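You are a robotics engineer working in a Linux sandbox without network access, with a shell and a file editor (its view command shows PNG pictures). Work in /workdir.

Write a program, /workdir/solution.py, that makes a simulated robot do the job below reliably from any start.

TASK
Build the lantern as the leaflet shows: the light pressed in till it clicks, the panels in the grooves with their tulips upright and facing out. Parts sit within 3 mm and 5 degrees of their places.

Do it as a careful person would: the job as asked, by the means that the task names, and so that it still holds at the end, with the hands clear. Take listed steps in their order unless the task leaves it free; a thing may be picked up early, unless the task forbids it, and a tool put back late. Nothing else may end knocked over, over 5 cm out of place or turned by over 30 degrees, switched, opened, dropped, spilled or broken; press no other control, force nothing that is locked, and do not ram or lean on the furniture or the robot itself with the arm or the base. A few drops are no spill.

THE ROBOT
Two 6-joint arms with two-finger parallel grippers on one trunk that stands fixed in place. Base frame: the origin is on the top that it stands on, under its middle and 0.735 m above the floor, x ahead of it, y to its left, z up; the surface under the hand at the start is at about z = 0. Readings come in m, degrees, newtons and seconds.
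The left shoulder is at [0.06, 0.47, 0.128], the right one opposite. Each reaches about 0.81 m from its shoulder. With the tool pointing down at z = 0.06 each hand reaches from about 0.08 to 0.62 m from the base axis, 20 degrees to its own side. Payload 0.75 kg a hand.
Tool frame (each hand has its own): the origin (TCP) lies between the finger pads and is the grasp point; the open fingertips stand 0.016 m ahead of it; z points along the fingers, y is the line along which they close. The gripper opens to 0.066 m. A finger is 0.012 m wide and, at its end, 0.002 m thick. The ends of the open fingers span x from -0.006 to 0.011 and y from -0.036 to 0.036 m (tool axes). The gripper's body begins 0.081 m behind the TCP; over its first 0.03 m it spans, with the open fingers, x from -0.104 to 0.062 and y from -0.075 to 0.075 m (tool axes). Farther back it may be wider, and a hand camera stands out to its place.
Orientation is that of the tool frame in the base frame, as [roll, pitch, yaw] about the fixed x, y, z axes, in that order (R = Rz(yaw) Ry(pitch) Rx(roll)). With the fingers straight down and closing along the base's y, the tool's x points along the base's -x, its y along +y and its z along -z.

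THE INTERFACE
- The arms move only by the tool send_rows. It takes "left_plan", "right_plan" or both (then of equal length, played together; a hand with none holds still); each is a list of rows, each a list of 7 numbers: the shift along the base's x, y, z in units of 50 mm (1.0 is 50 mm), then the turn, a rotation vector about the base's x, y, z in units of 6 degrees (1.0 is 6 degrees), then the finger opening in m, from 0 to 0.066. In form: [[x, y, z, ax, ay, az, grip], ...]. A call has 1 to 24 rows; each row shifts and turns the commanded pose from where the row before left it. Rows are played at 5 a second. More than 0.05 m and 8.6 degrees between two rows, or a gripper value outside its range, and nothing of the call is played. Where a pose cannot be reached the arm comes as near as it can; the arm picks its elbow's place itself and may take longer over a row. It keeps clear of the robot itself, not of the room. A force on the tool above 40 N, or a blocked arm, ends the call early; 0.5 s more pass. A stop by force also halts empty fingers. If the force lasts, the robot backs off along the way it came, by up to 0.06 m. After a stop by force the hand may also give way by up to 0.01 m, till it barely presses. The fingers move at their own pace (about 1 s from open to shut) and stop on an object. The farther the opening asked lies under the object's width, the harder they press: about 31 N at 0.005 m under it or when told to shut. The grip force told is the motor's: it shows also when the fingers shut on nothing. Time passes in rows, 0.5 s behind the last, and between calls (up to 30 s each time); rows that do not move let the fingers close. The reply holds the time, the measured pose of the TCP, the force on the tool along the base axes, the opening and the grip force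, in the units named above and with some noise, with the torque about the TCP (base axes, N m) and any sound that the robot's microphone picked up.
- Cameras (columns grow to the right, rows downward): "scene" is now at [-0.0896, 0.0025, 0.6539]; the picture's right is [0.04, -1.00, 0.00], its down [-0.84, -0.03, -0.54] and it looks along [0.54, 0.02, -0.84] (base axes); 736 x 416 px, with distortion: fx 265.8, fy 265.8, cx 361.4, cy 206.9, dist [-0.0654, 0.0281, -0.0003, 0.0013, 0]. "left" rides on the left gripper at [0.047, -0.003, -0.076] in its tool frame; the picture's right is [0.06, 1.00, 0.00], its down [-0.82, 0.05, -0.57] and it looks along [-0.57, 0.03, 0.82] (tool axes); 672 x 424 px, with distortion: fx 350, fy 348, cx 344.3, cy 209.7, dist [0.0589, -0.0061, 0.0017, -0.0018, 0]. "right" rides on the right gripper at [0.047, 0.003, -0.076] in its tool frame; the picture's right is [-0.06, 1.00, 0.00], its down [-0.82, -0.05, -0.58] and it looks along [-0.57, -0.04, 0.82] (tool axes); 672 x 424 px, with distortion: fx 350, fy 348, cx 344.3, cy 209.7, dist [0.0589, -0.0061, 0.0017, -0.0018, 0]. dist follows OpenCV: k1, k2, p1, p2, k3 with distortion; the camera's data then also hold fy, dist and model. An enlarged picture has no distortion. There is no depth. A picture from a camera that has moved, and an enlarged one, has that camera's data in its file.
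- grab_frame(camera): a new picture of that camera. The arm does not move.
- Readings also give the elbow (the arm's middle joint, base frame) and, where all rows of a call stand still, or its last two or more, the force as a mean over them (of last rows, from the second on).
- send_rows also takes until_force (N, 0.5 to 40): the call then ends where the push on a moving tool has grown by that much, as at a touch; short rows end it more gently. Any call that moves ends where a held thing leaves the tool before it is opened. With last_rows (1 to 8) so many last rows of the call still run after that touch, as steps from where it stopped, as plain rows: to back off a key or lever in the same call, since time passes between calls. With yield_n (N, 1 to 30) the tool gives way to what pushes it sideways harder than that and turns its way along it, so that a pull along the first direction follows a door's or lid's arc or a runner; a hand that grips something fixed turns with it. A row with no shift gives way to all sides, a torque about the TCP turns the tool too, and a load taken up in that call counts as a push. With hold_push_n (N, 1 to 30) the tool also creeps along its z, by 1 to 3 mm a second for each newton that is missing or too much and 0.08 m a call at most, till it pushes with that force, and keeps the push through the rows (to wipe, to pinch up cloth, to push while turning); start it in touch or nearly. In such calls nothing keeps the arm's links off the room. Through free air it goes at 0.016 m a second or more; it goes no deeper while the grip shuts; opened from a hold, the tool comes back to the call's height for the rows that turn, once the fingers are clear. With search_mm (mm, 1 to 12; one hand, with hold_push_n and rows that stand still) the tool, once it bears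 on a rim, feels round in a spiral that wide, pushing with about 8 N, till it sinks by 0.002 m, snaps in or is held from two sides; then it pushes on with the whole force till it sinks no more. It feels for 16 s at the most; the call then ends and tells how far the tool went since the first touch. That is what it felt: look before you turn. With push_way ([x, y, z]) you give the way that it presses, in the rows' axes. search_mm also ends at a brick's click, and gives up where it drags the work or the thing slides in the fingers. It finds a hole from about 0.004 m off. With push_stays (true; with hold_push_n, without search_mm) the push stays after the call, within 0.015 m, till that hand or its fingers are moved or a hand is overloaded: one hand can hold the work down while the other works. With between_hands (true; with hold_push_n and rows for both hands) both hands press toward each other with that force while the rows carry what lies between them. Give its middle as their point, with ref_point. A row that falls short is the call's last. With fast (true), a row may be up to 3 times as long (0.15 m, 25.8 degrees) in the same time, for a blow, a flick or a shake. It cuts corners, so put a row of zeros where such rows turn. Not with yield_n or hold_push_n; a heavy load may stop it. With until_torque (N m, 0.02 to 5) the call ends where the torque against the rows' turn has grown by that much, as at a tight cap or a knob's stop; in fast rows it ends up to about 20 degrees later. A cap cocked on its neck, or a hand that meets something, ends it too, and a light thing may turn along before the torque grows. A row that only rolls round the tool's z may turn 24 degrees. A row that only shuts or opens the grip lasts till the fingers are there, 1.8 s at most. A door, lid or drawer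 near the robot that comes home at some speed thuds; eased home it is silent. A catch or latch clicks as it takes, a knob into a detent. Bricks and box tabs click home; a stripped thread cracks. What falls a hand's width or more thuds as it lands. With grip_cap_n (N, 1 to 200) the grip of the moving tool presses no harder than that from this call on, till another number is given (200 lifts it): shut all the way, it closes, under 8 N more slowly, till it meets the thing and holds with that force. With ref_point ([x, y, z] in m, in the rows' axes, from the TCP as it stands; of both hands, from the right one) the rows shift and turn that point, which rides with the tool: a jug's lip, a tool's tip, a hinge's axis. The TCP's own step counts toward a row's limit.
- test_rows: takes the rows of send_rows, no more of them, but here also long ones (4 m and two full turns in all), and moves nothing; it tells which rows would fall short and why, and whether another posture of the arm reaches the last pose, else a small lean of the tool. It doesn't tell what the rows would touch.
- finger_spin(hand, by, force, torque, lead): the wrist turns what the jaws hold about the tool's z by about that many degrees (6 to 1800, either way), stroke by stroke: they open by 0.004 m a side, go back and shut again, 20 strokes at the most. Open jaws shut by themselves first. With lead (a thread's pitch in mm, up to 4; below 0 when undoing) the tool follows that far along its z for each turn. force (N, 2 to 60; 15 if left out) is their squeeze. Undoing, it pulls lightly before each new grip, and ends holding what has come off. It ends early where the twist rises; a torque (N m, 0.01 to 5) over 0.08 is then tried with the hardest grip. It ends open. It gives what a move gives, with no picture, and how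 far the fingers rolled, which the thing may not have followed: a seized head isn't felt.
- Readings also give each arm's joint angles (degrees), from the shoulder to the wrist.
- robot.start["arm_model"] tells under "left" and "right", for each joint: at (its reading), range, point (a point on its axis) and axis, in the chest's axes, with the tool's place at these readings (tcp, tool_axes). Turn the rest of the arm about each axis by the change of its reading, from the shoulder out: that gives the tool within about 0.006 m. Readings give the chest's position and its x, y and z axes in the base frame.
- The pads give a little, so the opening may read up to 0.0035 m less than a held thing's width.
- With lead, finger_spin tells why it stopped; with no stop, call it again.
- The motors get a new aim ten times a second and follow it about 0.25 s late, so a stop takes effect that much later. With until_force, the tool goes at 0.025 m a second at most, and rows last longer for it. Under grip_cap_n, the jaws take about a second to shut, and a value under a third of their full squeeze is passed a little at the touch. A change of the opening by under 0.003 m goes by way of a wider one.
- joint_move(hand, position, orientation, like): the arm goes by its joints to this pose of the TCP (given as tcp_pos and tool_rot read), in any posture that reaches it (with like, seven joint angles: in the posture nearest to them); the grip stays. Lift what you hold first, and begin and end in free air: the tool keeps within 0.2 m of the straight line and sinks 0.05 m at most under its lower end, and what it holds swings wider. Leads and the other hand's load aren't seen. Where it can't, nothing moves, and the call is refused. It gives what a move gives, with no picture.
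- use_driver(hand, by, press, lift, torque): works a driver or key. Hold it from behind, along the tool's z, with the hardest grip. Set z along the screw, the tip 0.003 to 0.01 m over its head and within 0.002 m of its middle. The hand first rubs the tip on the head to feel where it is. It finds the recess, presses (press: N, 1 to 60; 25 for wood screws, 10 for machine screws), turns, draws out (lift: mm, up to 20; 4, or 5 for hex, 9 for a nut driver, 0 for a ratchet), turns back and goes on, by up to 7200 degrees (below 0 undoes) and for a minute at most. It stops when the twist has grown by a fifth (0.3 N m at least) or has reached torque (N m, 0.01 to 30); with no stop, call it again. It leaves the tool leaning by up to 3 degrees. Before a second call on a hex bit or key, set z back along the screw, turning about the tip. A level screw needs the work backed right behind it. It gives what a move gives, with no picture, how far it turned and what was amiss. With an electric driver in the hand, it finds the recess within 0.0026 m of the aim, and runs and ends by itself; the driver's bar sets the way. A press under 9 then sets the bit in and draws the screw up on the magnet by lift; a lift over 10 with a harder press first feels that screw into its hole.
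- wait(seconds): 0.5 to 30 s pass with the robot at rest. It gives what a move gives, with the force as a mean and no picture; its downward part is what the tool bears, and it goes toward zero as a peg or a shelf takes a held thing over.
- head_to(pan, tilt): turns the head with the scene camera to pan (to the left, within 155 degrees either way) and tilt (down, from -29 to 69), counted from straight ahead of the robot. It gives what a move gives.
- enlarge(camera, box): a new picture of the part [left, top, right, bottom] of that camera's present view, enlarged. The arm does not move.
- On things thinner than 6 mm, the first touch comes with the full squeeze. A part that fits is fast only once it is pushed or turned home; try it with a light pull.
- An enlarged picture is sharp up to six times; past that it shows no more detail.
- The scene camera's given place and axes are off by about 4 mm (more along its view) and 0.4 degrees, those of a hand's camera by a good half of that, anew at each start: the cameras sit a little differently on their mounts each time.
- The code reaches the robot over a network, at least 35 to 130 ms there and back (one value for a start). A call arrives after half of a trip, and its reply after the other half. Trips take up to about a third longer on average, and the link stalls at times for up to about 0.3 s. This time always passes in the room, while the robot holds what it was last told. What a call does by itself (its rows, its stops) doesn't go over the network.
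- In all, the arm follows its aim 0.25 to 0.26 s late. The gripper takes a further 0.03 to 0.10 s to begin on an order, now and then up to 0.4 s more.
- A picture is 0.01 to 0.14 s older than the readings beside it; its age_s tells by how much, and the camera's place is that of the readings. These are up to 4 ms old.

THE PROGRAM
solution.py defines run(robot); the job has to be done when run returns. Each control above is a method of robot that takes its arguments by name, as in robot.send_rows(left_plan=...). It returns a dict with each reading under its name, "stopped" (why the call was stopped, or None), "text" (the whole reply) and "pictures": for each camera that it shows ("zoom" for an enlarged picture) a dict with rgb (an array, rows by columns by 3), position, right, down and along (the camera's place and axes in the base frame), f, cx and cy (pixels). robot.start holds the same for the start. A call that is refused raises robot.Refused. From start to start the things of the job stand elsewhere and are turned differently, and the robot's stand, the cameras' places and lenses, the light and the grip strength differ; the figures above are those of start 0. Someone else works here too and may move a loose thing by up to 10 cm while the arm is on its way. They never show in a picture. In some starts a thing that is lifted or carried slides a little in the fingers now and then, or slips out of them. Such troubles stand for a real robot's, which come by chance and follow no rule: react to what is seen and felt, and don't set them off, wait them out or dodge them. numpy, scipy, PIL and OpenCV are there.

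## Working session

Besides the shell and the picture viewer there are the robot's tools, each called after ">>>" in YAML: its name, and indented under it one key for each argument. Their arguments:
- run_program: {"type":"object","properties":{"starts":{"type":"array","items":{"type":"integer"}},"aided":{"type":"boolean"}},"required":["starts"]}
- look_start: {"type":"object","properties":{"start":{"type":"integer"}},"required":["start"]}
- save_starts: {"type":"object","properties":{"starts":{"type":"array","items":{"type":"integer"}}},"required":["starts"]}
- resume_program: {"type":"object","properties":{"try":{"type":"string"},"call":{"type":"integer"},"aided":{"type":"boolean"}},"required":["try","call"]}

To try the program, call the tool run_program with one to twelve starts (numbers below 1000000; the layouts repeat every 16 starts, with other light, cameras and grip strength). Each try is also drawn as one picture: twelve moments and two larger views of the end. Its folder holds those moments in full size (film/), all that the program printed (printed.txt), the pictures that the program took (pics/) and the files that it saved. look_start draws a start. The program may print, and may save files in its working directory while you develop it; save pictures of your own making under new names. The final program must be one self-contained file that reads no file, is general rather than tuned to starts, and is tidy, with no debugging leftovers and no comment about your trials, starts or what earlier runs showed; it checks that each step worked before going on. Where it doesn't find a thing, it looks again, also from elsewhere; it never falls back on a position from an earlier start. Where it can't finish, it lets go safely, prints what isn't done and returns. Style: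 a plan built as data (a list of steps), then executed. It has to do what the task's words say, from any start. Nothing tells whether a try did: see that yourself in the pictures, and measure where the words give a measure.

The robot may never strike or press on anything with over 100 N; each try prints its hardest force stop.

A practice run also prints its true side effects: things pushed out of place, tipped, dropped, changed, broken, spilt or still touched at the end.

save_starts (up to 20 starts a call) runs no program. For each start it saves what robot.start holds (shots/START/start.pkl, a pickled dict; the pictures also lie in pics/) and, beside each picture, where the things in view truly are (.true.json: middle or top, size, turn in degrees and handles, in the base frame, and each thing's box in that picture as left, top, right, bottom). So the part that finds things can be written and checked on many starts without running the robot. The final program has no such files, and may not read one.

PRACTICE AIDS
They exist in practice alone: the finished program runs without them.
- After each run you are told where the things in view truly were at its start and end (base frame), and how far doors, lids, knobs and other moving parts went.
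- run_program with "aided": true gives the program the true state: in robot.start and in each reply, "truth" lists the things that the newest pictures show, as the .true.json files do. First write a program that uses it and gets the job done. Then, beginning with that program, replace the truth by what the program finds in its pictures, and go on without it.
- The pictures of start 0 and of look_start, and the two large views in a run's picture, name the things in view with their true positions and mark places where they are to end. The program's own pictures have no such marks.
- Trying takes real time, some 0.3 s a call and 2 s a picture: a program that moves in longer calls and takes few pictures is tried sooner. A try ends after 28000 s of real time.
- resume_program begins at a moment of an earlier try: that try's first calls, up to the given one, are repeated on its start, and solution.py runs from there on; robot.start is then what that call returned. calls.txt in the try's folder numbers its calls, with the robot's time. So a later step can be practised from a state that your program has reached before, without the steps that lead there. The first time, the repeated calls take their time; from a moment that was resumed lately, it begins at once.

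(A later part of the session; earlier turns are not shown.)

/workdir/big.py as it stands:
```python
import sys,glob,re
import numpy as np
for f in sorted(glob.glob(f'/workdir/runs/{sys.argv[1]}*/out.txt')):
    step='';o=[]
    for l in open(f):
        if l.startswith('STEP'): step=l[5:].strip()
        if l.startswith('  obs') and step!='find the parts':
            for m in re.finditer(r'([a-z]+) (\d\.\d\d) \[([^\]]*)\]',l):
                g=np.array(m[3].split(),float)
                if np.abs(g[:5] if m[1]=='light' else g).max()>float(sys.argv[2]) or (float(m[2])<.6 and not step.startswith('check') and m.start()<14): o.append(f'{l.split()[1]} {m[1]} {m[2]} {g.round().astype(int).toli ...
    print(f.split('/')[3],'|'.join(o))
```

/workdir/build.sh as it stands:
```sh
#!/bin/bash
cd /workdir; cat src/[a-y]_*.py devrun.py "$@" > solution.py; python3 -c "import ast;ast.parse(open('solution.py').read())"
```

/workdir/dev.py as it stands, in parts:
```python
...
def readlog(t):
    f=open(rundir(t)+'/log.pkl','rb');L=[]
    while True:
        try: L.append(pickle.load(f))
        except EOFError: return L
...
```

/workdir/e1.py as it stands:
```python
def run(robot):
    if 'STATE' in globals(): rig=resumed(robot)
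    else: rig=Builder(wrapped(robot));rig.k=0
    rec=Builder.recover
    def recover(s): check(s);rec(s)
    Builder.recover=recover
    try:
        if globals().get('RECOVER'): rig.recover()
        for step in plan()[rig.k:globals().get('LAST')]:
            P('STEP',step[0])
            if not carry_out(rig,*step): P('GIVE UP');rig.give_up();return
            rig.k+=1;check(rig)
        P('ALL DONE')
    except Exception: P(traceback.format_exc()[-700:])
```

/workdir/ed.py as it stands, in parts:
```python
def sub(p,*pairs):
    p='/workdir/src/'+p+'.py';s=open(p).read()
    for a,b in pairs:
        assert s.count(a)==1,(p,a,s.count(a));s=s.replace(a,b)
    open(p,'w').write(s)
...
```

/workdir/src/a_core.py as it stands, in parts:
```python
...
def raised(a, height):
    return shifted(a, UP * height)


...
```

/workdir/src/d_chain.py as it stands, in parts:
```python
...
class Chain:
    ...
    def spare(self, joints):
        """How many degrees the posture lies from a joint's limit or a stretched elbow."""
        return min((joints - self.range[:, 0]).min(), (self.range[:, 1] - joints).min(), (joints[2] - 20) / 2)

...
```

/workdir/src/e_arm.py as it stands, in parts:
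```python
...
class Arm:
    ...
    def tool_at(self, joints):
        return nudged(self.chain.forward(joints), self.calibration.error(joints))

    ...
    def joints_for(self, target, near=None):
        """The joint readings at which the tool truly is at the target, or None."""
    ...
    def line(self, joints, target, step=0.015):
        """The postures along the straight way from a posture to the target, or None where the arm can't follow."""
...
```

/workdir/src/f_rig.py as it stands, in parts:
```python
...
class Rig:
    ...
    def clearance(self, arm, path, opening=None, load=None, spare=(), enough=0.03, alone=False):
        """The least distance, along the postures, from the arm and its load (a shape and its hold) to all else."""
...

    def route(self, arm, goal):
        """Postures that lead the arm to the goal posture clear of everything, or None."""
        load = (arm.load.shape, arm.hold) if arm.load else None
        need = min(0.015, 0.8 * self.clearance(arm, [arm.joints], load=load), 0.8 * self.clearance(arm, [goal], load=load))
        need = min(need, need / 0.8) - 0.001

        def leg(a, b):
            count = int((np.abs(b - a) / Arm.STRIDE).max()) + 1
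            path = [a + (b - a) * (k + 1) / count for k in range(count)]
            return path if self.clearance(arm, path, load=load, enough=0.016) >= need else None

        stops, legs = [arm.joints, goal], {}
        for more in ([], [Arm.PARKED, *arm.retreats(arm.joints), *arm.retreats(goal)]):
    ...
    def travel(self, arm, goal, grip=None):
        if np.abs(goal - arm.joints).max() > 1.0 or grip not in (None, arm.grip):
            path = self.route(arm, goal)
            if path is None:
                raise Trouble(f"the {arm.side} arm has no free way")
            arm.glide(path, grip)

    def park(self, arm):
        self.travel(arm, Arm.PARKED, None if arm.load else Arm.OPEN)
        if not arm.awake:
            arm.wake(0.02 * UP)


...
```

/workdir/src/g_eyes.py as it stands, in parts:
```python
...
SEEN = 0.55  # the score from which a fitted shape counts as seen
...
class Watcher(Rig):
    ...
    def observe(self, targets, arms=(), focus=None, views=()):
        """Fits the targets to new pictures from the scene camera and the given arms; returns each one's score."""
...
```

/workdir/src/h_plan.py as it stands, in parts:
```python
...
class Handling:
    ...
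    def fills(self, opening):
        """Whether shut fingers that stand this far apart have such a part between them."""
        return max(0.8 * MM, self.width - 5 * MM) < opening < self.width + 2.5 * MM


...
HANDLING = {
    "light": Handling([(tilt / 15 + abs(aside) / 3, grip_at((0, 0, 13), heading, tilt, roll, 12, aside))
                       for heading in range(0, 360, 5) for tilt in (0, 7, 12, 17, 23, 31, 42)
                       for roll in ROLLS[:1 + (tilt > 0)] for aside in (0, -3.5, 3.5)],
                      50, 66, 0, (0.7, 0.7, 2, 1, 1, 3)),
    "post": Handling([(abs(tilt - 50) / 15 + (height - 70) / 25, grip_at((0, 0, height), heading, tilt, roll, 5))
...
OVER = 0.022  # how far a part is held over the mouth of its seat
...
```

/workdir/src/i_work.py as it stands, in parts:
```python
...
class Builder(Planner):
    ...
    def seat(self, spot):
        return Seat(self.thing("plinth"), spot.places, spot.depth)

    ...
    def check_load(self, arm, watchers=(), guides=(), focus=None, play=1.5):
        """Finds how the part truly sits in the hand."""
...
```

```bash
cd /workdir && cat src/h_plan.py src/y_main.py devrun.py
```

```text
# ---------------------------------------------------------------- choosing grips
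class Handling:
    """How a kind of part is handled (mm): its grips, each a cost and a tool pose in the part's axes; its width in
    the fingers; their opening on the way in and out; the height of the end that goes in first (tip); and the
    leeway with which that end has to be aimed (mm, degrees)."""

    def __init__(self, grips, width, opening, tip, leeway):
        self.grips, self.width, self.opening, self.tip, self.leeway = grips, width * MM, opening * MM, UP * tip * MM, leeway

    def fills(self, opening):
        """Whether shut fingers that stand this far apart have such a part between them."""
        return max(0.8 * MM, self.width - 5 * MM) < opening < self.width + 2.5 * MM


def grip_at(point, heading, tilt, roll, depth=0.0, aside=0.0):
    """The tool pose that has the point (mm) between the middles of the pads, depth (mm) nearer the tips than the
    TCP and aside (mm) nearer one finger."""
    return hand_pose(np.array(point) * MM, heading, tilt, roll) @ pose(np.array([-3, aside, -depth]) * MM)


ROUND, QUARTERS, ROLLS = range(0, 360, 15), (0, 90, 180, 270), (0, 180)
HANDLING = {
    "light": Handling([(tilt / 15 + abs(aside) / 3, grip_at((0, 0, 13), heading, tilt, roll, 12, aside))
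                       for heading in range(0, 360, 5) for tilt in (0, 7, 12, 17, 23, 31, 42)
                       for roll in ROLLS[:1 + (tilt > 0)] for aside in (0, -3.5, 3.5)],
                      50, 66, 0, (0.7, 0.7, 2, 1, 1, 3)),
    "post": Handling([(abs(tilt - 50) / 15 + (height - 70) / 25, grip_at((0, 0, height), heading, tilt, roll, 5))
                      for heading in QUARTERS for tilt in (30, 40, 45, 50, 55, 60) for height in (70, 85, 100, 115)
                      for roll in ROLLS], 20, 40, -TENON, (0.7, 0.7, 2, 0.8, 0.8, 1)),
    "panel": Handling([(tilt / 25 + abs(along) / 40, grip_at((0, along * np.sign(heading), PANEL_HEIGHT - 14), heading, tilt, roll, 6))
                       for heading in (90, -90) for tilt in (0, 10, 20, 30, 35, 40, 45, 50) for along in (0, 12, 22)
                       for roll in ROLLS], 3, 22, 0, (0.7, 0.7, 2, 0.7, 0.7, 0.4)),
    "frame": Handling([(tilt / 30, pose(yaw=side) @ grip_at((0, (WINDOW + 70) / 2, FRAME_THICK / 2), heading, tilt, roll, 6))
                       for side in QUARTERS for heading in (0, 180) for tilt in (0, 10, 20, 30, 40, 50) for roll in ROLLS],
                      70 - WINDOW, 44, 0, (0.7, 0.7, 2, 0.6, 0.6, 0.4)),
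    "lid": Handling([(tilt / 20, grip_at((0, 0, LID_THICK + 17), heading, tilt, roll, 8))
                     for heading in ROUND for tilt, roll in ((0, 0), (15, 0), (15, 180), (30, 0), (45, 0))],
                    21, 42, -LID_PLUG, (0.7, 0.7, 2, 1, 1, 0.6)),
}
OVER = 0.022  # how far a part is held over the mouth of its seat
BACK = 0.04  # how far the open hand comes in, and leaves, along its fingers


class Seat:
    """A place for a part: the poses, in the axes of a base, that all make it, and how deep the part sinks into it."""

    def __init__(self, base, places, depth):
        self.base, self.places, self.depth = base, places, depth


class Move:
    """One way to take a part from its origin to a seat: the arm, its grip, and the postures at both ends."""

    def __init__(self, cost, part, origin, seat, arm, grip):
        self.cost, self.part, self.origin, self.seat = cost, part, origin, seat
        self.arm, self.grip, self.start, self.end = arm, grip, None, None

    def __lt__(self, other):
        return self.cost < other.cost


def backed(tool, far=BACK):
    return tool @ pose((0, 0, -far))


def lift_from(depth):
    return max(0.028, depth + 0.016)


def cramp(room):
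    """The cost of having only this much room."""
    return (0.012 / room - 1) * 1.2 if room > 1.5 * MM else np.inf


class Planner(Watcher):
    """Finds grips with which an arm can take a part and put it down without touching anything else."""

    def __init__(self, robot):
        super().__init__(robot)
        self.tried = []  # the moves that have been begun

    @staticmethod
    def posture(arm, tool, rise, margin=4):
        """The posture for a tool pose and its strain, if the arm can also hold that pose raised by `rise`."""
        ends = [arm.joints_for(where, np.array([0, 0, 90, 0, 60, 0])) if arm.chain.postures(where, 0) else None
                for where in (tool, raised(tool, rise))]
        if any(joints is None or arm.chain.spare(joints) < margin or joints[4] < 8 + margin for joints in ends):
            return None, np.inf
        return ends[0], max(8 / max(arm.chain.spare(q), 1) + (18 / q[4]) ** 2 + (q[3] / 90) ** 2 + (q[5] / 150) ** 2
                            for q in ends)

    def room(self, arm, part, joints, rise):
        """The clearance of a hand that comes in open to the posture, and of the shut hand above it."""
        handling, tool = HANDLING[part.name], arm.tool_at(joints)
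        inward, upward = arm.line(joints, backed(tool)), arm.line(joints, raised(tool, rise))
        if inward is None or upward is None:
            return -1.0
        return min(self.clearance(arm, [joints, *inward], handling.opening, spare=[part], enough=0.012, alone=True),
                   self.clearance(arm, upward, handling.width, spare=[part], enough=0.012, alone=True))

    def sunk(self, part):
        """How far the part has to rise to be free of all that it stands in."""
        skin = apply(part.where, part.shape.skin)
        others = [body for body in self.things if body is not part and distance(skin, body).min() < 0.03]
        return next((rise for rise in np.arange(0, 0.15, 0.002)
                     if all(distance(skin + UP * (rise + 0.006), body).min() > 0.005 for body in others)), 0.15)

    def costs(self, move):
        """Works out a move, yielding what each finding adds to its cost; the quick ones come first."""
        arm, part, seat = move.arm, move.part, move.seat
        lift, lower = lift_from(move.origin.depth), seat.depth + OVER
        move.start, strain = self.posture(arm, part.where @ move.grip, lift)
        yield 0.5 * strain
        yield sum(old.part is part and old.arm is arm and np.abs(old.start - move.start).max() < 8 for old in self.tried)
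        ends = sorted((self.posture(arm, seat.base.where @ place @ move.grip, lower) for place in seat.places),
                      key=lambda end: end[1])
        yield ends[0][1]
        skin = hand_shape(HANDLING[part.name].opening).skin
        yield 0 if distance(apply(part.where @ move.grip, skin[skin[:, 2] < -0.06]), part).min() > 0.008 else np.inf
        yield cramp(self.room(arm, part, move.start, lift))
        cost, move.end = min(((strain + cramp(self.room(arm, part, end, lower)), end) for end, strain in ends[:3]
                              if end is not None), key=lambda option: option[0])
        yield cost - ends[0][1]
        yield 0 if arm.permits(move.start) else np.inf

    def best_move(self, parts, seat):
        """The cheapest move of any of the parts from where it is to the seat, or None."""
        moves = []
        for part in parts:
            origin = Seat(Body("table", where=pose()), [part.where @ pose(yaw=yaw) for yaw in LOOKALIKES.get(part.name, [0])],
                          self.sunk(part))
            moves += [Move(cost, part, origin, seat, arm, grip) for arm in self.arms for cost, grip in HANDLING[part.name].grips]
        findings = {move: self.costs(move) for move in moves}
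        heapq.heapify(moves)
        while moves and moves[0].cost < np.inf:
            move = heapq.heappop(moves)
            more = next(findings[move], None)
            if more is None:
                return move
            move.cost += more
            heapq.heappush(moves, move)
        return None

# ---------------------------------------------------------------- the job
def plan():
    """The leaflet's steps, each a title, an action and its arguments. Posts and panels begin with the place that is
    farthest from their rack; the left panel may change hands in the far grooves."""
    posts = {where: Spot((-CORNER, -CORNER, 0), TENON, side)
             for where, side in (("far right", 90), ("near right", 0), ("far left", 180), ("near left", 270))}
    panels = {where: Spot((-CORNER, 0, 0), POST, side) for where, side in (("left", 270), ("far", 180), ("near", 0), ("right", 90))}
    return [("find the parts", Builder.survey),
            ("lay the light in its recess", Builder.fit, "light", Spot((0, 0, -CATCH_DEPTH), CATCH_DEPTH, turns=ROUND[::3])),
            ("press the light in", Builder.press, "light", Spot((0, 0, -RECESS_DEPTH), RECESS_DEPTH)),
            *[(f"stand the {where} post", Builder.fit, "post", spot) for where, spot in posts.items()],
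            *[(f"slide in the {where} panel", Builder.fit, "panel", spot, panels["far"] if where == "left" else None)
              for where, spot in panels.items()],
            ("set the frame on the pegs", Builder.fit, "frame", Spot((0, 0, POST), PEG, turns=QUARTERS)),
            ("put the lid on", Builder.fit, "lid", Spot((0, 0, POST + FRAME_THICK), LID_PLUG, turns=QUARTERS)),
            ("check the lantern", Builder.inspect)]


def carry_out(builder, title, action, *arguments):
    """Does one step, trying again after a mishap; tells whether it is done."""
    for attempt in range(6):
        try:
            if attempt:
                builder.recover()
            action(builder, *arguments)
            return True
        except Trouble as trouble:
            print(f"{title}: {trouble}")
            P('TROUBLE',builder.robot.n,title,trouble)
    return False


def run(robot):
    builder, steps = Builder(robot), plan()
    while steps and carry_out(builder, *steps[0]):
        steps.pop(0)
    if steps:
        builder.give_up()
        print("Not done:", "; ".join(step[0] for step in steps))
    else:
        print("The lantern is built.")
import resource, pickle, time, traceback, io, base64, zlib
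np.set_printoptions(precision=2,suppress=True,linewidth=200)
def P(*a): print(*[round(float(x),2) if isinstance(x,(float,np.floating)) else x for x in a],file=open('out.txt','a'))
class Recorder:
    def __init__(s,robot):
        s.r=robot;s.start=robot.start;s.Refused=robot.Refused;s.n=0;s.f=open('log.pkl','wb');s.keep('start',{},robot.start)
    def keep(s,name,kw,rep):
        d=dict(rep);d['pictures']={k:{a:b for a,b in v.items() if a!='rgb'} for k,v in (rep.get('pictures') or {}).items()}
        pickle.dump((name,kw,d),s.f);s.f.flush()
    def __getattr__(s,name):
        def f(**kw):
            s.n+=1;t=time.time();rep=getattr(s.r,name)(**kw);s.keep(name,kw,dict(rep,wall=(t,time.time())));return rep
        return f
class Pk(pickle.Pickler):
    def persistent_id(s,o):
        if type(o).__name__ in('Recorder','Replay'): return 'ROBOT'
        if isinstance(o,np.ndarray) and o.size>100000: return 'BIG'
        if isinstance(o,(type,type(P))) and globals().get(o.__name__) is o: return o.__name__
class Un(pickle.Unpickler):
    def persistent_load(s,k): return s.robot if k=='ROBOT' else None if k=='BIG' else globals()[k]
def dump(o,name): Pk(open(name,'wb')).dump(o)
def undump(data,robot):
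    u=Un(io.BytesIO(data));u.robot=robot;return u.load()
def overlay(view,bodies,scenery=(),col=(0,255,255)):
    im=view.rgb.copy()
    for b in bodies:
        t=Trace(view,b,scenery,spacing=4)
        for u,v in np.round(t.pixels()).astype(int): im[v:v+1,u:u+1]=col;im[v+1,u]=col;im[v,u+1]=col
    return im
def shot(name,ims):
    h=max(i.shape[0] for i in ims);w=max(i.shape[1] for i in ims);cols=min(2,len(ims))
    o=np.zeros((h*((len(ims)+cols-1)//cols),w*cols,3),np.uint8)
    for k,i in enumerate(ims): o[(k//cols)*h:(k//cols)*h+i.shape[0],(k%cols)*w:(k%cols)*w+i.shape[1]]=i
    cv2.imwrite(name+'.jpg',o[...,::-1],[cv2.IMWRITE_JPEG_QUALITY,92])
def spy(cls):
    obs=cls.observe
    def observe(s,targets,arms=(),focus=None,views=()):
        w=[b.where for b in targets];t=[a.tool for a in arms];t0=time.process_time();r=obs(s,targets,arms,focus,views)
        P('  obs',s.robot.n,*[f'{b.name} {x:.2f} {gap(v,b.where).round(1)}' for b,v,x in zip(targets,w,r)],*[f'{a.side[0]}{gap(x,a.tool).round(1)}' for a,x in zip(arms,t)],'%.1fs'%(time.process_time()-t0))
        if type(s.robot).__name__=='Recorder':
            ims=[]
            for v in s.views:
                v2=copy.copy(v);v2.rgb=overlay(v,[b for b in s.landmarks() if b not in targets],s.things,(255,0,255));ims.append(overlay(v2,targets,s.things))
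            shot('o%03d'%s.robot.n,ims)
        return r
    cls.observe=observe
    st=Arm.trim
    def trim(s,target,point=(0,0,0),*a,**k):
        e=lambda:((apply(s.tool,point)-apply(target,point))/MM).round(1);e0=e();n=s.rig.robot.n;r=st(s,target,point,*a,**k)
        P('  trim',n,e0,'->',e(),gap(target,s.tool)[3:].round(1),s.rig.robot.n-n);return r
    Arm.trim=trim
spy(Watcher)
def wrapped(robot): return Recorder(robot) if type(robot).__name__!='Replay' else robot
def check(rig): dump(rig,f'state_{rig.robot.n}.pkl');P('state',rig.robot.n,resource.getrusage(0).ru_maxrss//1024,'MB')
def resumed(robot):
    robot=wrapped(robot);rig=undump(zlib.decompress(base64.b64decode(STATE)),robot)
    if type(robot).__name__=='Recorder': robot.n=CALL
    return rig
```

```bash
cd /workdir && cat src/i_work.py
```

```text
# ---------------------------------------------------------------- handling the parts
class Spot:
    """A place in the lantern (mm, degrees): a position that is then turned about the middle to its side, how deep
    the part sinks into it, and the turns of the part that all fit."""

    def __init__(self, position, depth, side=0, turns=(0,)):
        self.places = [pose(yaw=side) @ pose(np.array(position) * MM, yaw=yaw) for yaw in turns]
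        self.depth = depth * MM


class Builder(Planner):
    """Takes the parts and fits them."""

    def __init__(self, robot):
        super().__init__(robot)
        self.move = None  # the move that is under way

    def seat(self, spot):
        return Seat(self.thing("plinth"), spot.places, spot.depth)

    def loose(self, name):
        return [body for body in self.things if body.name == name and body not in self.fitted]

    @staticmethod
    def sits(part, seat):
        """The place of the seat in which the part was last seen, or None."""
        for place in seat.places:
            off = gap(seat.base.where @ place, part.where)
            if norm(off[:3]) < 2.7 and norm(off[3:5] if part.name == "light" else off[3:]) < 4.5:
                return place
        return None

    def guides(self, part, goal):
        """The fitted parts that guide this one into its place."""
        name, reach = {"panel": ("post", 0.07), "frame": ("post", 0.1), "lid": ("frame", 0.02)}.get(part.name, ("", 0))
        return [other for other in self.fitted if other.name == name and norm(other.where[:2, 3] - goal[:2, 3]) < reach]

    def guided(self, part, base, place):
        """The place as the guiding parts offer it, where they truly stand."""
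        guides = self.guides(part, base.where @ place)
        if not guides:
            return base.where @ place
        plinth = self.thing("plinth").where
        marks = np.array([(0, 0, POST)] if len(guides) > 1 else [(*corner, 0) for corner in square(WINDOW)]) * MM
        meant = np.vstack([apply(plinth @ self.fitted[guide], marks) for guide in guides]) @ [1, 1j, 0]
        seen = np.vstack([apply(guide.where, marks) for guide in guides]) @ [1, 1j, 0]
        shift, yaw = (seen.mean() - meant.mean()) / MM, np.angle(np.vdot(meant - meant.mean(), seen), deg=True)
        return nudged(base.where @ place, [shift.real, shift.imag, 0, 0, 0, yaw])

    def choose(self, name, spot, via):
        """The best move of a loose part to the spot or, where that is out of easy reach, to the spot `via`."""
        parts = self.loose(name)
        move = self.best_move(parts, self.seat(spot))
        if via and (move is None or move.cost > 6) and all(self.sits(part, self.seat(via)) is None for part in parts):
            move = self.best_move(parts, self.seat(via)) or move
        if move is None:
            raise Trouble(f"no arm can bring a {name} to its place")
        return move

    def take(self, move):
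        """Grips the part and lifts it clear."""
        arm, part, handling = move.arm, move.part, HANDLING[move.part.name]
        P('take',part.name,move.arm.side,move.cost,move.start.round(),move.end.round())
        self.move, before = move, part.where
        self.tried.append(move)
        self.park(self.other(arm))
        self.travel(arm, arm.line(move.start, backed(arm.tool_at(move.start)))[-1], handling.opening)
        part.doubt = part.doubt + self.play_of(part, 0.7)
        if self.observe([part], [arm])[0] < SEEN or norm(gap(before, part.where)) > 8:
            raise Trouble(f"the {part.name} is no longer where it was")
        target = part.where @ move.grip
        arm.move(backed(target, 0.025))
        arm.move(target, 0.008)
        if arm.trim(target) > 4 * MM:
            raise Trouble(f"the hand does not get round the {part.name}")
        arm.set_grip(0.0)
        if not handling.fills(arm.opening):
            raise Trouble(f"the fingers missed the {part.name}")
        arm.load, arm.hold = part, inverse(arm.tool) @ part.where
        arm.move(raised(arm.tool, lift_from(move.origin.depth)), 0.005)
        self.check_load(arm)

    def check_load(self, arm, watchers=(), guides=(), focus=None, play=1.5):
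        """Finds how the part truly sits in the hand."""
        before, arm.load.doubt = arm.load.where, self.play_of(arm.load, play)
        for guide in guides:
            guide.doubt = doubt_of(0.4, tilt=0.4)
        if not HANDLING[arm.load.name].fills(arm.opening) or self.observe([arm.load, *guides], [arm, *watchers], focus)[0] < SEEN:
            raise Trouble(f"the {arm.load.name} is not in the hand as it should be")
        if norm(gap(before, arm.load.where)[3:]) > 12:
            raise Trouble(f"the {arm.load.name} has turned in the fingers")

    def post_watcher(self, worker, points, postures):
        """Takes the idle hand to where its camera sees the points, out of the worker's way; returns it in a list."""
        arm, middle = self.other(worker), points.mean(0)
        busy = [body for joints in postures for body in worker.bodies(joints)]
        self.fixtures += busy
        options = []
        for joints in itertools.islice(self.standpoints(arm, middle, (0.22, 0.27, 0.32), (0, -30, 30, -55, 55), (35, 50, 20)), 14):
            eye = (arm.tool_at(joints) @ arm.mount)[:3, 3]
            blind = np.any([hidden(points, eye, body) for body in busy[:5] + self.things], axis=0).mean()
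            shading = np.any([hidden(points, self.head.where[:3, 3], body) for body in arm.bodies(joints)], axis=0).mean()
            alike = unit(eye - middle) @ unit(self.head.where[:3, 3] - middle)
            options.append((2 * blind + 2 * shading + 2 * norm(eye - middle) + alike ** 2 + (joints[3] / 110) ** 2, joints))
        del self.fixtures[-len(busy):]
        for _, joints in sorted(options, key=lambda option: option[0])[:3]:
            if self.route(arm, joints):
                self.travel(arm, joints)
                return [arm]
        return []

    def reachable(self, arm, seat):
        """The place of the seat that the arm best reaches with the part as it holds it, and its posture there."""
        options = []
        for place in seat.places:
            joints, strain = self.posture(arm, seat.base.where @ place @ inverse(arm.hold), seat.depth + OVER, 0)
            if joints is not None:
                options.append((strain + 0.01 * norm(joints - self.move.end), place, joints))
        return next(((place, joints) for _, place, joints in sorted(options, key=lambda option: option[0])
                     if self.room(arm, arm.load, joints, seat.depth + OVER) > -1 * MM), (None, None))

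    def put(self, arm, seats):
        """Carries the part to the first of the seats that the arm reaches, leads it in and lets go."""
        part, handling = arm.load, HANDLING[arm.load.name]
        for seat in seats:
            place, end = self.reachable(arm, seat)
            if place is not None:
                break
        else:
            raise Trouble(f"the {part.name} can't be held over its place")
        goal = seat.base.where @ place
        self.travel(arm, arm.line(end, raised(arm.tool_at(end), seat.depth + OVER))[-1])
        corners = part.shape.corners()
        rim = apply(raised(goal, seat.depth), corners * [1, 1, 0] + handling.tip)
        rim += (rim - rim.mean(0)) * 0.01 / np.abs(corners[:, :2]).max() + np.where(corners[:, 2:] > 0.005, 0.012, 0.002) * UP
        watchers = self.post_watcher(arm, rim, [arm.joints, end])
        guides, focus = self.guides(part, goal), np.vstack([around(point, 0.022) for point in rim])
        if not self.track(self.thing("plinth")):
            raise Trouble("the plinth is no longer where it was")
        self.check_load(arm, watchers, guides, np.vstack([focus, extent(part)]), 2.5)
        self.enter(arm, seat, place, lambda: self.check_load(arm, watchers, guides, focus, 0.8))
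        self.push_home(arm, seat, place)
        self.let_go(arm)
        part.where, part.doubt = seat.base.where @ place, self.play_of(part, 0.5) + doubt_of(0, 2)
        if self.observe([part], [arm, *watchers])[0] < SEEN:
            self.lose(part)
            raise Trouble(f"the {part.name} does not sit in its place")
        P('  DONE',gap(seat.base.where@place,part.where).round(1),self.heard)

    @staticmethod
    def heights(part, goal):
        """How high the corners of the part's tip are over their places."""
        corners = part.shape.corners() * [1, 1, 0] + HANDLING[part.name].tip
        return (apply(part.where, corners) - apply(goal, corners))[:, 2]

    def enter(self, arm, seat, place, look):
        """Gets the tip of the held part into the seat's mouth, lifting it off and aiming anew after each miss."""
        part, handling, bias = arm.load, HANDLING[arm.load.name], np.zeros(3)

        def mouth():
            return raised(self.guided(part, seat.base, place), seat.depth)

        for _ in range(8):
            landing = arm.path_to(shifted(mouth(), -bias) @ inverse(arm.hold))[-1]
            hover = arm.tool_at(landing + arm.swing(landing, (PEG + 3 if part.name == "panel" else 6) * MM))
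            arm.move(hover, 0.006)
            arm.trim(hover, apply(arm.hold, handling.tip), handling.leeway)
            held = apply(arm.hold, handling.tip)
            look()
            if norm(apply(arm.hold, handling.tip) - held) > 2.5 * MM:
                continue
            arm.stab(shifted(mouth(), -bias) @ inverse(arm.hold), apply(arm.hold, handling.tip), 7 * MM,
                     np.multiply(handling.leeway, [0.3, 0.3, 0.3, 1, 1, 1]))
            look()
            miss = apply(part.where, handling.tip) - apply(mouth(), handling.tip)
            P('  stab',gap(mouth()@pose(handling.tip),part.where@pose(handling.tip)).round(1),arm.force)
            if self.heights(part, mouth()).max() < -2 * MM or (seat.depth < 3 * MM and (
                    miss[2] < 1.3 * MM - seat.depth or norm(miss * [1, 1, 0.5]) < 0.7 * MM)):
                return
            bias = np.clip(bias + 0.5 * miss * [1, 1, 0], -2 * MM, 2 * MM)
        raise Trouble(f"the {part.name} does not go in")

    def push_home(self, arm, seat, place):
        """Leads the held part down till it is home or sinks no more."""
        part, stalls = arm.load, 0
        height = self.heights(part, seat.base.where @ place).mean()
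        while height > 1.5 * MM and stalls < 2 and seat.depth > 3 * MM:
            aimed = max(height - 0.025, -0.001 - 0.005 * stalls)
            arm.follow(arm.path_to(raised(self.guided(part, seat.base, place), aimed) @ inverse(arm.hold), 0.004), touching=True)
            P('  push',aimed/MM,gap(self.guided(part,seat.base,place),part.where).round(1),arm.force)
            before, height = height, self.heights(part, seat.base.where @ place).mean()
            stalls += before - height < 1 * MM
        if height > 8 * MM:
            raise Trouble(f"the {part.name} has jammed")

    @staticmethod
    def let_go(arm):
        """Eases the hand, opens it and takes it away from the part."""
        handling = HANDLING[arm.load.name]
        arm.follow([arm.joints], touching=True)
        arm.load = None
        arm.set_grip(handling.opening)
        arm.move(backed(arm.tool), 0.008)

    def withdraw(self, arm):
        """Takes a hand, with what it still holds, out of whatever it is close to."""
        part = arm.load
        if part and not HANDLING[part.name].fills(arm.opening):
            arm.load = None
            self.lose(part)
        if arm.load:
            path = arm.line(arm.joints, raised(arm.tool, self.sunk(part) + 0.012), 0.005)
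        else:
            if arm.grip == 0:
                arm.set_grip(min(Arm.OPEN, max(arm.opening + 0.012, HANDLING[self.move.part.name].opening)))
            path = self.clearance(arm, [arm.joints]) < 0.012 and arm.line(arm.joints, backed(arm.tool), 0.008)
        if path:
            arm.glide(path)

    def recover(self):
        """Gets the hands clear after a mishap, and finds out where the things are now."""
        for arm in self.arms:
            self.withdraw(arm)
        for arm in sorted(self.arms, key=lambda one: one.load is not None):
            self.park(arm)
        if self.surveyed:
            self.review([part for name in HANDLING for part in self.loose(name) if all(part is not arm.load for arm in self.arms)])

    # the kinds of step
    def fit(self, name, spot, via=None):
        """Brings a part of this kind to the spot."""
        for _ in range(4):
            if self.move and self.move.arm.load:
                self.check_load(self.move.arm, play=3.0)
            else:
                for part in self.loose(name):
                    place = self.sits(part, self.seat(spot))
                    if place is not None:
                        self.fitted[part] = place
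                        return
                self.take(self.choose(name, spot, via))
            self.put(self.move.arm, [self.move.seat, self.move.origin])
        raise Trouble(f"the {name} does not stay in its place")

    def press(self, name, spot):
        """Presses on the middle of a part that lies over the spot till it clicks in."""
        part, seat = self.thing(name), self.seat(spot)
        if not self.track(seat.base):
            raise Trouble("the plinth is no longer where it was")
        top = apply(part.where, UP * LIGHT_HEIGHT * MM)
        options = [(arm, grip_at(top / MM, heading, tilt, 0, 16), tilt / 10)
                   for arm in self.arms for heading in ROUND for tilt in (0, 15, 30)]
        arm, tool, _ = min(options, key=lambda option: self.posture(option[0], option[1], 0.03)[1] + option[2])
        above = self.posture(arm, raised(tool, 0.02), 0)[0]
        if above is None:
            raise Trouble(f"no arm reaches the {name}")
        self.park(self.other(arm))
        self.travel(arm, above, 0.008)
        arm.move(raised(tool, 0.008))
        arm.trim(raised(tool, 0.008))
        for depth in range(8, 44, 4):
            if "snap" in self.heard or arm.force[2] > 34:
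                break
            arm.follow(arm.path_to(raised(tool, -depth * MM), 0.004 if depth == 8 else 0.1), touching=True)
            P('  press',depth,gap(tool,arm.tool).round(1),arm.force,self.heard)
        arm.move(raised(tool, 0.03))
        arm.set_grip(Arm.OPEN)
        part.where, part.doubt = seat.base.where @ seat.places[0], self.play_of(part, 0.5) + doubt_of(0, 3)
        if self.observe([part], [arm])[0] < SEEN or self.sits(part, seat) is None or "snap" not in self.heard:
            raise Trouble(f"the {name} has not clicked in")
        P('  DONE',gap(seat.base.where@seat.places[0],part.where).round(1),self.heard)
        self.fitted[part] = seat.places[0]

    def inspect(self):
        """Takes the hands away and checks that the parts that can be seen from outside still sit in their places."""
        for arm in self.arms:
            self.park(arm)
        plinth = self.thing("plinth")
        if not self.track(plinth):
            raise Trouble("the plinth is no longer where it was")
        for part in self.fitted:
            part.doubt = self.play_of(part, 0.4)
        for part, score in zip(self.fitted, self.observe(list(self.fitted))):
            if self.match.count(part) > 80 and (score < SEEN or self.sits(part, Seat(plinth, [self.fitted[part]], 0)) is None):
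                raise Trouble(f"a {part.name} is out of its place")

    def give_up(self):
        """Puts back what is still held, and takes the hands away."""
        for arm in self.arms:
            with contextlib.suppress(Trouble):
                self.withdraw(arm)
                if arm.load:
                    self.put(arm, [self.move.origin])
            with contextlib.suppress(Trouble):
                if arm.load:
                    self.set_down(arm)
                self.park(arm)

    def set_down(self, arm):
        """Lowers the held part straight down till something bears it, and lets go."""
        for _ in range(30):
            before = arm.tool
            arm.follow(arm.path_to(raised(before, -0.012), 0.004), touching=True)
            if before[2, 3] - arm.tool[2, 3] < 0.004:
                break
        self.let_go(arm)
```

```bash
cd /workdir; cat dev.py; cat synth.py; ls runs | tail -12; df -h /workdir | tail -1
```

```text
import glob,json,pickle,sys,time
from PIL import Image
for _f in sorted(glob.glob('/workdir/src/[a-y]_*.py')): exec(compile(open(_f).read(),_f,'exec'))
np.set_printoptions(precision=2,suppress=True,linewidth=200)
def loadpic(path):
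    path=path.replace('.png','')
    d=json.load(open(path+'.json'));d['rgb']=np.array(Image.open(path+'.png').convert('RGB'));return d
def draw(view,bodies,scenery=(),scale=1,col=(0,255,255)):
    im=cv2.resize(view.rgb,None,fx=scale,fy=scale,interpolation=cv2.INTER_CUBIC)
    for b in bodies:
        t=Trace(view,b,list(bodies)+list(scenery),spacing=3)
        for p in t.pixels(): cv2.circle(im,tuple(np.round((p+0.5)*scale-0.5).astype(int)),1,col,-1)
    return im
def save(ims,cols=2,name='/workdir/pics/m.png',scale=1):
    if isinstance(ims,np.ndarray): ims=[ims];cols=1
    h=max(i.shape[0] for i in ims);w=max(i.shape[1] for i in ims)
    o=np.zeros((h*((len(ims)+cols-1)//cols),w*cols,3),np.uint8)
    for k,i in enumerate(ims): o[(k//cols)*h:(k//cols)*h+i.shape[0],(k%cols)*w:(k%cols)*w+i.shape[1]]=i
    if scale!=1:o=cv2.resize(o,None,fx=scale,fy=scale,interpolation=cv2.INTER_AREA)
    Image.fromarray(o).save(name)
def told(r,h): return pose(r[h+'_tcp_pos'],Rotation.from_euler('xyz',r[h+'_tool_rot'],degrees=True).as_matrix())
def fit_params(make,p0,pd,groups,scenery=(),sig=(4,3,2,1.2,0.9,0.9),priors=None):
    """groups: (views, body)"""
    p=np.array(p0,float);n=len(p);pri=priors or [b.where for _,b in groups]
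    for s in sig:
      for it in range(2):
        N=n+6*len(groups);H=np.zeros((N,N));g=np.zeros(N)
        H[:n,:n]=np.diag(1/np.array(pd,float)**2);g[:n]=H[:n,:n]@(np.array(p0)-p)
        sh=make(*p);alt=[make(*(p+1e-5*e)) for e in np.eye(n)]
        for i,(vs,b) in enumerate(groups):
            b.shape=sh;w=b.where
            sl=slice(n+6*i,n+6*i+6);P=np.linalg.inv(b.doubt);H[sl,sl]+=P;g[sl]+=P@gap(w,pri[i])
            for v in vs:
                t=Trace(v,b,scenery,spacing=3)
                if len(t)<3: continue
                t.feel(int(2.5*s)+1);off,wt=t.residuals(s)
                J=np.zeros((len(t),N));J[:,sl]=t.slopes(w[:3,3])
                mid=apply(w,sh.corners().mean(0)) if len(sh.solids) else w[:3,3]
                eye=apply(inverse(w),v.place[:3,3]);step=3*norm(mid-v.place[:3,3])/v.focal[0]
                allp=sh.edge_points(eye,step)[0]
                idx=[np.argmin(((allp-q)**2).sum(1)) for q in t.points]
                for k in range(n):
                    a=alt[k].edge_points(eye,step)[0]
                    if len(a)==len(allp): J[:,k]=((v.project(apply(w,a[idx]))-t.origin)*t.normal).sum(1)/1e-5
                wt=wt/s**2/np.sqrt(np.bincount(t.numbers)[t.numbers])
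                H+=J.T@(J*wt[:,None]);g+=J.T@(off*wt)
        d=np.linalg.solve(H,g);p+=d[:n]
        for i,(_,b) in enumerate(groups): b.where=nudged(b.where,d[n+6*i:n+6*i+6])
    return p,np.sqrt(np.diag(np.linalg.inv(H)))[:n]
def truth(s):
    T={}
    for c in('scene','left','right'):
        for x in json.load(open(f'/workdir/shots/{s%16}/pics/000_{c}.true.json'))['things']:
            L=T.setdefault(x['name'],[])
            if all(y['centre']!=x['centre'] for y in L): L.append(x)
    return T
exec(open('/workdir/devrun.py').read())
def P(*a): print(*[round(float(x),2) if isinstance(x,(float,np.floating)) else x for x in a],flush=True)
def rundir(t): return sorted(glob.glob(f'/workdir/runs/{t}*'),key=len)[0]
def readlog(t):
    f=open(rundir(t)+'/log.pkl','rb');L=[]
    while True:
        try: L.append(pickle.load(f))
        except EOFError: return L
class Replay:
    class Refused(Exception): pass
    def __init__(s,t):
        s.d=rundir(t);s.L=readlog(t);s.n=0;s.files={};fs=[f for f in sorted(glob.glob(s.d+'/pics/*.png'),key=lambda f:int(f.split('/')[-1].split('_')[0]))]
        first=fs[0].split('/')[-1].split('_')[0];s.files[0]={c:f'{s.d}/pics/{first}_{c}.png' for c in s.L[0][2]['pictures']}
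        fs=[f for f in fs if f not in s.files[0].values()]
        for k,(n,kw,r) in enumerate(s.L):
            if k and r['pictures']: s.files[k]={c:fs.pop(0) for c in r['pictures']}
        s.start=s.reply(0)
    def reply(s,k):
        r=dict(s.L[k][2]);r['pictures']={c:dict(p,rgb=np.array(Image.open(s.files[k][c]).convert('RGB'))) for c,p in r['pictures'].items()};return r
    def __getattr__(s,name):
        def f(**kw):
            s.n+=1
            if s.n>=len(s.L) or (s.L[s.n][0]!=name and not {name,s.L[s.n][0]}<={'enlarge','grab_frame'}): raise SystemExit(f'diverged at {s.n}: {name}')
            return s.reply(s.n)
        return f
class Fake0:
    def __init__(s): s.n=0
def state(t,n): return undump(open(f'{rundir(t)}/state_{n}.pkl','rb').read(),Fake0())
def pics(t,pat='*'): return sorted(glob.glob(f'{rundir(t)}/pics/{pat}.png'),key=lambda f:int(f.split('/')[-1].split('_')[0]))
from dev import *
class Fake:
    def __init__(s,k): s.start=pickle.load(open(f'/workdir/shots/{k%16}/start.pkl','rb'))
EXTRA={8:{'puck light':[{'centre':[.53,-.263,.019],'yaw':0}]},3:{'lantern lid':[{'centre':[.495,-.472,.027],'yaw':-132}]}}
def synth(k,cls=None):
    rig=(cls or Planner)(Fake(k));T=truth(k);T={**EXTRA.get(k,{}),**T};pl=T['lantern plinth'][0]['centre'];d=doubt_of(.3)
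    add=lambda n,sh,w:rig.things.append(Body(n,sh,w,d))
    add('leaflet',leaflet_shape(),pose([pl[0]+.21,T['lantern leaflet'][0]['centre'][1],0]))
    add('plinth',plinth_shape(),pose([*pl[:2],.028]))
    b=pose([pl[0]+.05,pl[1]+.28,0]);add('post board',post_board_shape(),b)
    for (x,y),yaw in zip(RACK_POSTS,(-90,180,0,0)): add('post',post_shape(),b@pose(np.array([x,y,25])*MM,yaw=yaw))
    pb=T['panel board'][0];b=pose([*pb['centre'][:2],0],yaw=pb['yaw']+90);add('panel board',panel_board_shape(),b)
    for (x,y) in RACK_PANELS: add('panel',panel_shape(),b@pose(np.array([x,y,9])*MM,turn([0,3,0])))
    add('frame',frame_shape(),pose([pl[0]+.095,pl[1]+.28,.021]))
    t=T['puck light'][0];add('light',light_shape(),pose(np.array(t['centre'])-[0,0,.014]))
    t=T['lantern lid'][0];add('lid',lid_shape(),pose(np.array(t['centre'])-[0,0,.011],yaw=t['yaw']))
    for yaw,o in((-90,.615-pl[1]),(0,pl[0]+.43)):
        w=Shape();w.solid((o/MM,-2000,-100),(2000,2000,2000));rig.fixtures.append(Body('wall',w,pose(yaw=yaw)))
    for a in rig.arms: a.joints=a.aim=np.array([5.0,-22,85,0,105,0])
    return rig
Arm.permits=lambda s,q:True
def show(m):
    t=m.arm.tool_at(m.end);return '%s%.1f t%d'%(m.arm.side[0],m.cost,round(180-tilt_of(t)))
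if __name__=='__main__':
  for k in map(int,sys.argv[1:]):
    rig=synth(k,Builder);o=[];t0=time.time()
    for st in plan():
        if st[1] is not Builder.fit: continue
        for _ in range(2):
            try: m=rig.choose(st[2],st[3],st[4] if len(st)>4 else None)
            except Trouble: o.append('NONE');break
            m.part.where=m.arm.tool_at(m.end)@inverse(m.grip);o.append(st[2][:2]+' '+show(m))
            p=rig.sits(m.part,rig.seat(st[3]))
            if p is not None: rig.fitted[m.part]=p;break
    print(k,'|'.join(o),'%.0fs'%(time.time()-t0),flush=True)
023_start56
023_start57
023_start58
024_start49
025_start59
025_start60
025_start61
025_start64
025_start65
025_start66
025_start67
025_start81
/dev/vda        252G  5.5G   76G   7% /
```

```bash
cd /workdir && cat > t25.py <<'E'
from dev import *
for t,n in (('025_start66',58),('025_start64',579),('025_start64',230)):
    L=readlog(t)
    print(t,n)
    for k in range(n-9,n+2):
        name,kw,r=L[k]
        if name!='send_rows': continue
        s='left' if 'left_plan' in kw else 'right'
        print(' ',k,len(kw[s+'_plan']),r['t'],r[s+'_tcp_pos'],r[s+'_opening'],r[s+'_gripper_force'],r['stopped'],[l for l in r['text'].splitlines() if l.startswith('heard')])
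E
python3 t25.py; python3 big.py 023 3.5 | cut -c1-150 | head -30
```

```text
025_start66 58
  51 5 115.3 [0.4461, -0.5345, 0.0511] 0.066 0.0 None []
  52 7 117.3 [0.4481, -0.5335, 0.0258] 0.066 0.1 None []
  53 3 118.5 [0.4475, -0.5339, 0.0258] 0.066 0.0 None []
  54 2 119.9 [0.4474, -0.5343, 0.0258] 0.0486 26.9 None []
  55 9 122.3 [0.4479, -0.5344, 0.0522] 0.0486 27.0 None []
  58 24 127.5 [0.529, -0.5448, 0.2239] 0.0 21.1 stopped in row 9 (right hand): the held thing left the tool; the commanded pose is now the measured one []
  59 2 129.3 [0.5279, -0.5453, 0.2204] 0.066 0.0 None []
025_start64 579
  570 5 814.3 [0.5269, -0.4747, 0.0694] 0.0415 0.0 None []
  571 7 816.2 [0.5224, -0.4749, 0.044] 0.0415 0.0 None []
  572 3 817.4 [0.5223, -0.4749, 0.044] 0.0415 0.0 None []
  573 3 818.6 [0.5223, -0.4749, 0.044] 0.0415 0.1 None []
  574 3 819.8 [0.5218, -0.4759, 0.0447] 0.0415 0.0 None []
  575 2 821.1 [0.5218, -0.4758, 0.0447] 0.021 21.9 None []
  576 9 823.5 [0.5233, -0.4756, 0.0699] 0.021 21.5 None []
  579 24 826.9 [0.5122, -0.3307, 0.1494] 0.0 16.4 stopped in row 10 (right hand): the held thing left the tool; the commanded pose is now the measured one []
  580 2 828.4 [0.5121, -0.3321, 0.1456] 0.0423 0.1 None []
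025_start64 230
  223 4 355.7 [0.2866, 0.1753, 0.1096] 0.04 0.1 None []
  224 7 357.7 [0.267, 0.1745, 0.0936] 0.04 0.0 None []
  225 3 358.9 [0.2669, 0.1746, 0.0937] 0.04 0.1 None []
  226 3 360.0 [0.2668, 0.175, 0.0935] 0.04 0.0 None []
  227 3 361.2 [0.2669, 0.175, 0.0935] 0.04 0.0 None []
  228 3 362.4 [0.2665, 0.1757, 0.0933] 0.04 0.0 None []
  229 2 363.7 [0.2665, 0.1758, 0.0933] 0.019 21.6 None []
  230 9 366.1 [0.2659, 0.1756, 0.1235] 0.019 22.1 None []
023_start49 153 panel 0.12 [0 0 0 0 0 0]
023_start50 344 panel 0.90 [-4 0 0 0 2 0]|468 panel 0.78 [-4 0 0 0 2 0]|538 post 0.81 [0 4 0 1 1 1]|561 post 0.84 [-1 -4 0 -1 -1 0]|820 panel 0.83 [-6
023_start52 
023_start53 326 panel 0.81 [0 -1 -4 0 0 0]
023_start55 
023_start56 246 post 0.89 [4 0 -1 0 -2 0]|375 panel 0.92 [-2 -3 -5 -2 0 0]
023_start57 
023_start58 187 post 0.88 [-1 0 -6 -1 0 0]|311 panel 0.79 [4 -1 -1 0 -2 0]|537 lid 0.85 [0 0 -5 0 0 -2]
```

```bash
cd /workdir && cat ed.py && cat > /tmp/e.py <<'E'
from ed import *
sub('src/f_rig.py',
('''    def route(self, arm, goal):
        """Postures that lead the arm to the goal posture clear of everything, or None."""
        load = (arm.load.shape, arm.hold) if arm.load else None
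        need = min(0.015, 0.8 * self.clearance(arm, [arm.joints], load=load), 0.8 * self.clearance(arm, [goal], load=load))
''','''    def route(self, arm, goal, margin=0.015):
        """Postures that lead the arm to the goal posture, by the margin clear of all that it is clear of at both
        ends, or None."""
        load = (arm.load.shape, arm.hold) if arm.load else None
        need = min(margin, 0.8 * self.clearance(arm, [arm.joints], load=load), 0.8 * self.clearance(arm, [goal], load=load))
'''),
('load=load, enough=0.016) >= need','load=load, enough=margin) >= need'),
('''            path = self.route(arm, goal)
            if path is None:
''','''            path = (arm.load and self.route(arm, goal, 0.024)) or self.route(arm, goal)
            if path is None:
'''),
('''    def park(self, arm):
''','''    def hoisted(self, arm, joints):
        """This posture of a loaded arm, or one a little above it that leaves more room for the load to slide."""
        options = [arm.joints_for(raised(arm.tool_at(joints), rise), joints) for rise in (0.022, 0.011)]
        options = [q for q in options if q is not None and arm.chain.spare(q) > 2 and np.abs(q - joints).max() < 20]
        return max([*options, joints], key=lambda q: self.clearance(arm, [q], load=(arm.load.shape, arm.hold)))

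    def park(self, arm):
'''))
sub('src/i_work.py',
('''        self.check_load(arm)

''','''        self.check_load(arm)
        self.travel(arm, self.hoisted(arm, arm.joints))

'''),
('''        self.travel(arm, arm.line(end, raised(arm.tool_at(end), seat.depth + OVER))[-1])
''','''        self.travel(arm, self.hoisted(arm, arm.line(end, raised(arm.tool_at(end), seat.depth + OVER))[-1]))
'''),
('''        if not HANDLING[arm.load.name].fills(arm.opening) or self.observe([arm.load, *guides], [arm, *watchers], focus)[0] < SEEN:
''','''        looks = (self.observe([arm.load, *guides], [arm, *watchers], points)[0] > SEEN for points in (focus, None))
        if not HANDLING[arm.load.name].fills(arm.opening) or not any(looks):
'''))
E
python3 /tmp/e.py 2>&1 || (PYTHONPATH=. python3 /tmp/e.py); ./build.sh e1.py && python3 synth.py 1
```

```text
def sub(p,*pairs):
    p='/workdir/src/'+p+'.py';s=open(p).read()
    for a,b in pairs:
        assert s.count(a)==1,(p,a,s.count(a));s=s.replace(a,b)
    open(p,'w').write(s)
def between(p,a,b,new):
    p='/workdir/src/'+p+'.py';s=open(p).read();assert s.count(a)==1,(a,s.count(a))
    i=s.index(a);j=s.index(b,i+len(a)) if b else len(s);open(p,'w').write(s[:i]+new+s[j:])
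Traceback (most recent call last):
  File "/tmp/e.py", line 2, in <module>
    sub('src/f_rig.py',
    ~~~^^^^^^^^^^^^^^^^
  File "/workdir/ed.py", line 2, in sub
    p='/workdir/src/'+p+'.py';s=open(p).read()
                                ~~~~^^^
FileNotFoundError: [Errno 2] No such file or directory: '/workdir/src/src/f_rig.py.py'
1 li r4.3 t12|po l2.1 t50|po l2.0 t40|po l1.6 t45|po l2.4 t30|pa r1.9 t20|pa l2.4 t30|pa r1.9 t20|pa r1.1 t10|pa r1.2 t0|fr l1.8 t0|li r0.6 t0 52sTraceback (most recent call last):
  File "/tmp/e.py", line 2, in <module>
    sub('src/f_rig.py',
    ~~~^^^^^^^^^^^^^^^^
    ('''    def route(self, arm, goal):
    ^^^^^^^^^^^^^^^^^^^^^^^^^^^^^^^^^^^
    ...<22 lines>...
        def park(self, arm):
        ^^^^^^^^^^^^^^^^^^^^
    '''))
    ^^^^^
  File "/workdir/ed.py", line 2, in sub
    p='/workdir/src/'+p+'.py';s=open(p).read()
                                ~~~~^^^
FileNotFoundError: [Errno 2] No such file or directory: '/workdir/src/src/f_rig.py.py'
```

```bash
cd /workdir && sed -i "s#'src/f_rig.py'#'f_rig'#; s#'src/i_work.py'#'i_work'#" /tmp/e.py && PYTHONPATH=. python3 /tmp/e.py && ./build.sh e1.py
```

```text
(no output)
```

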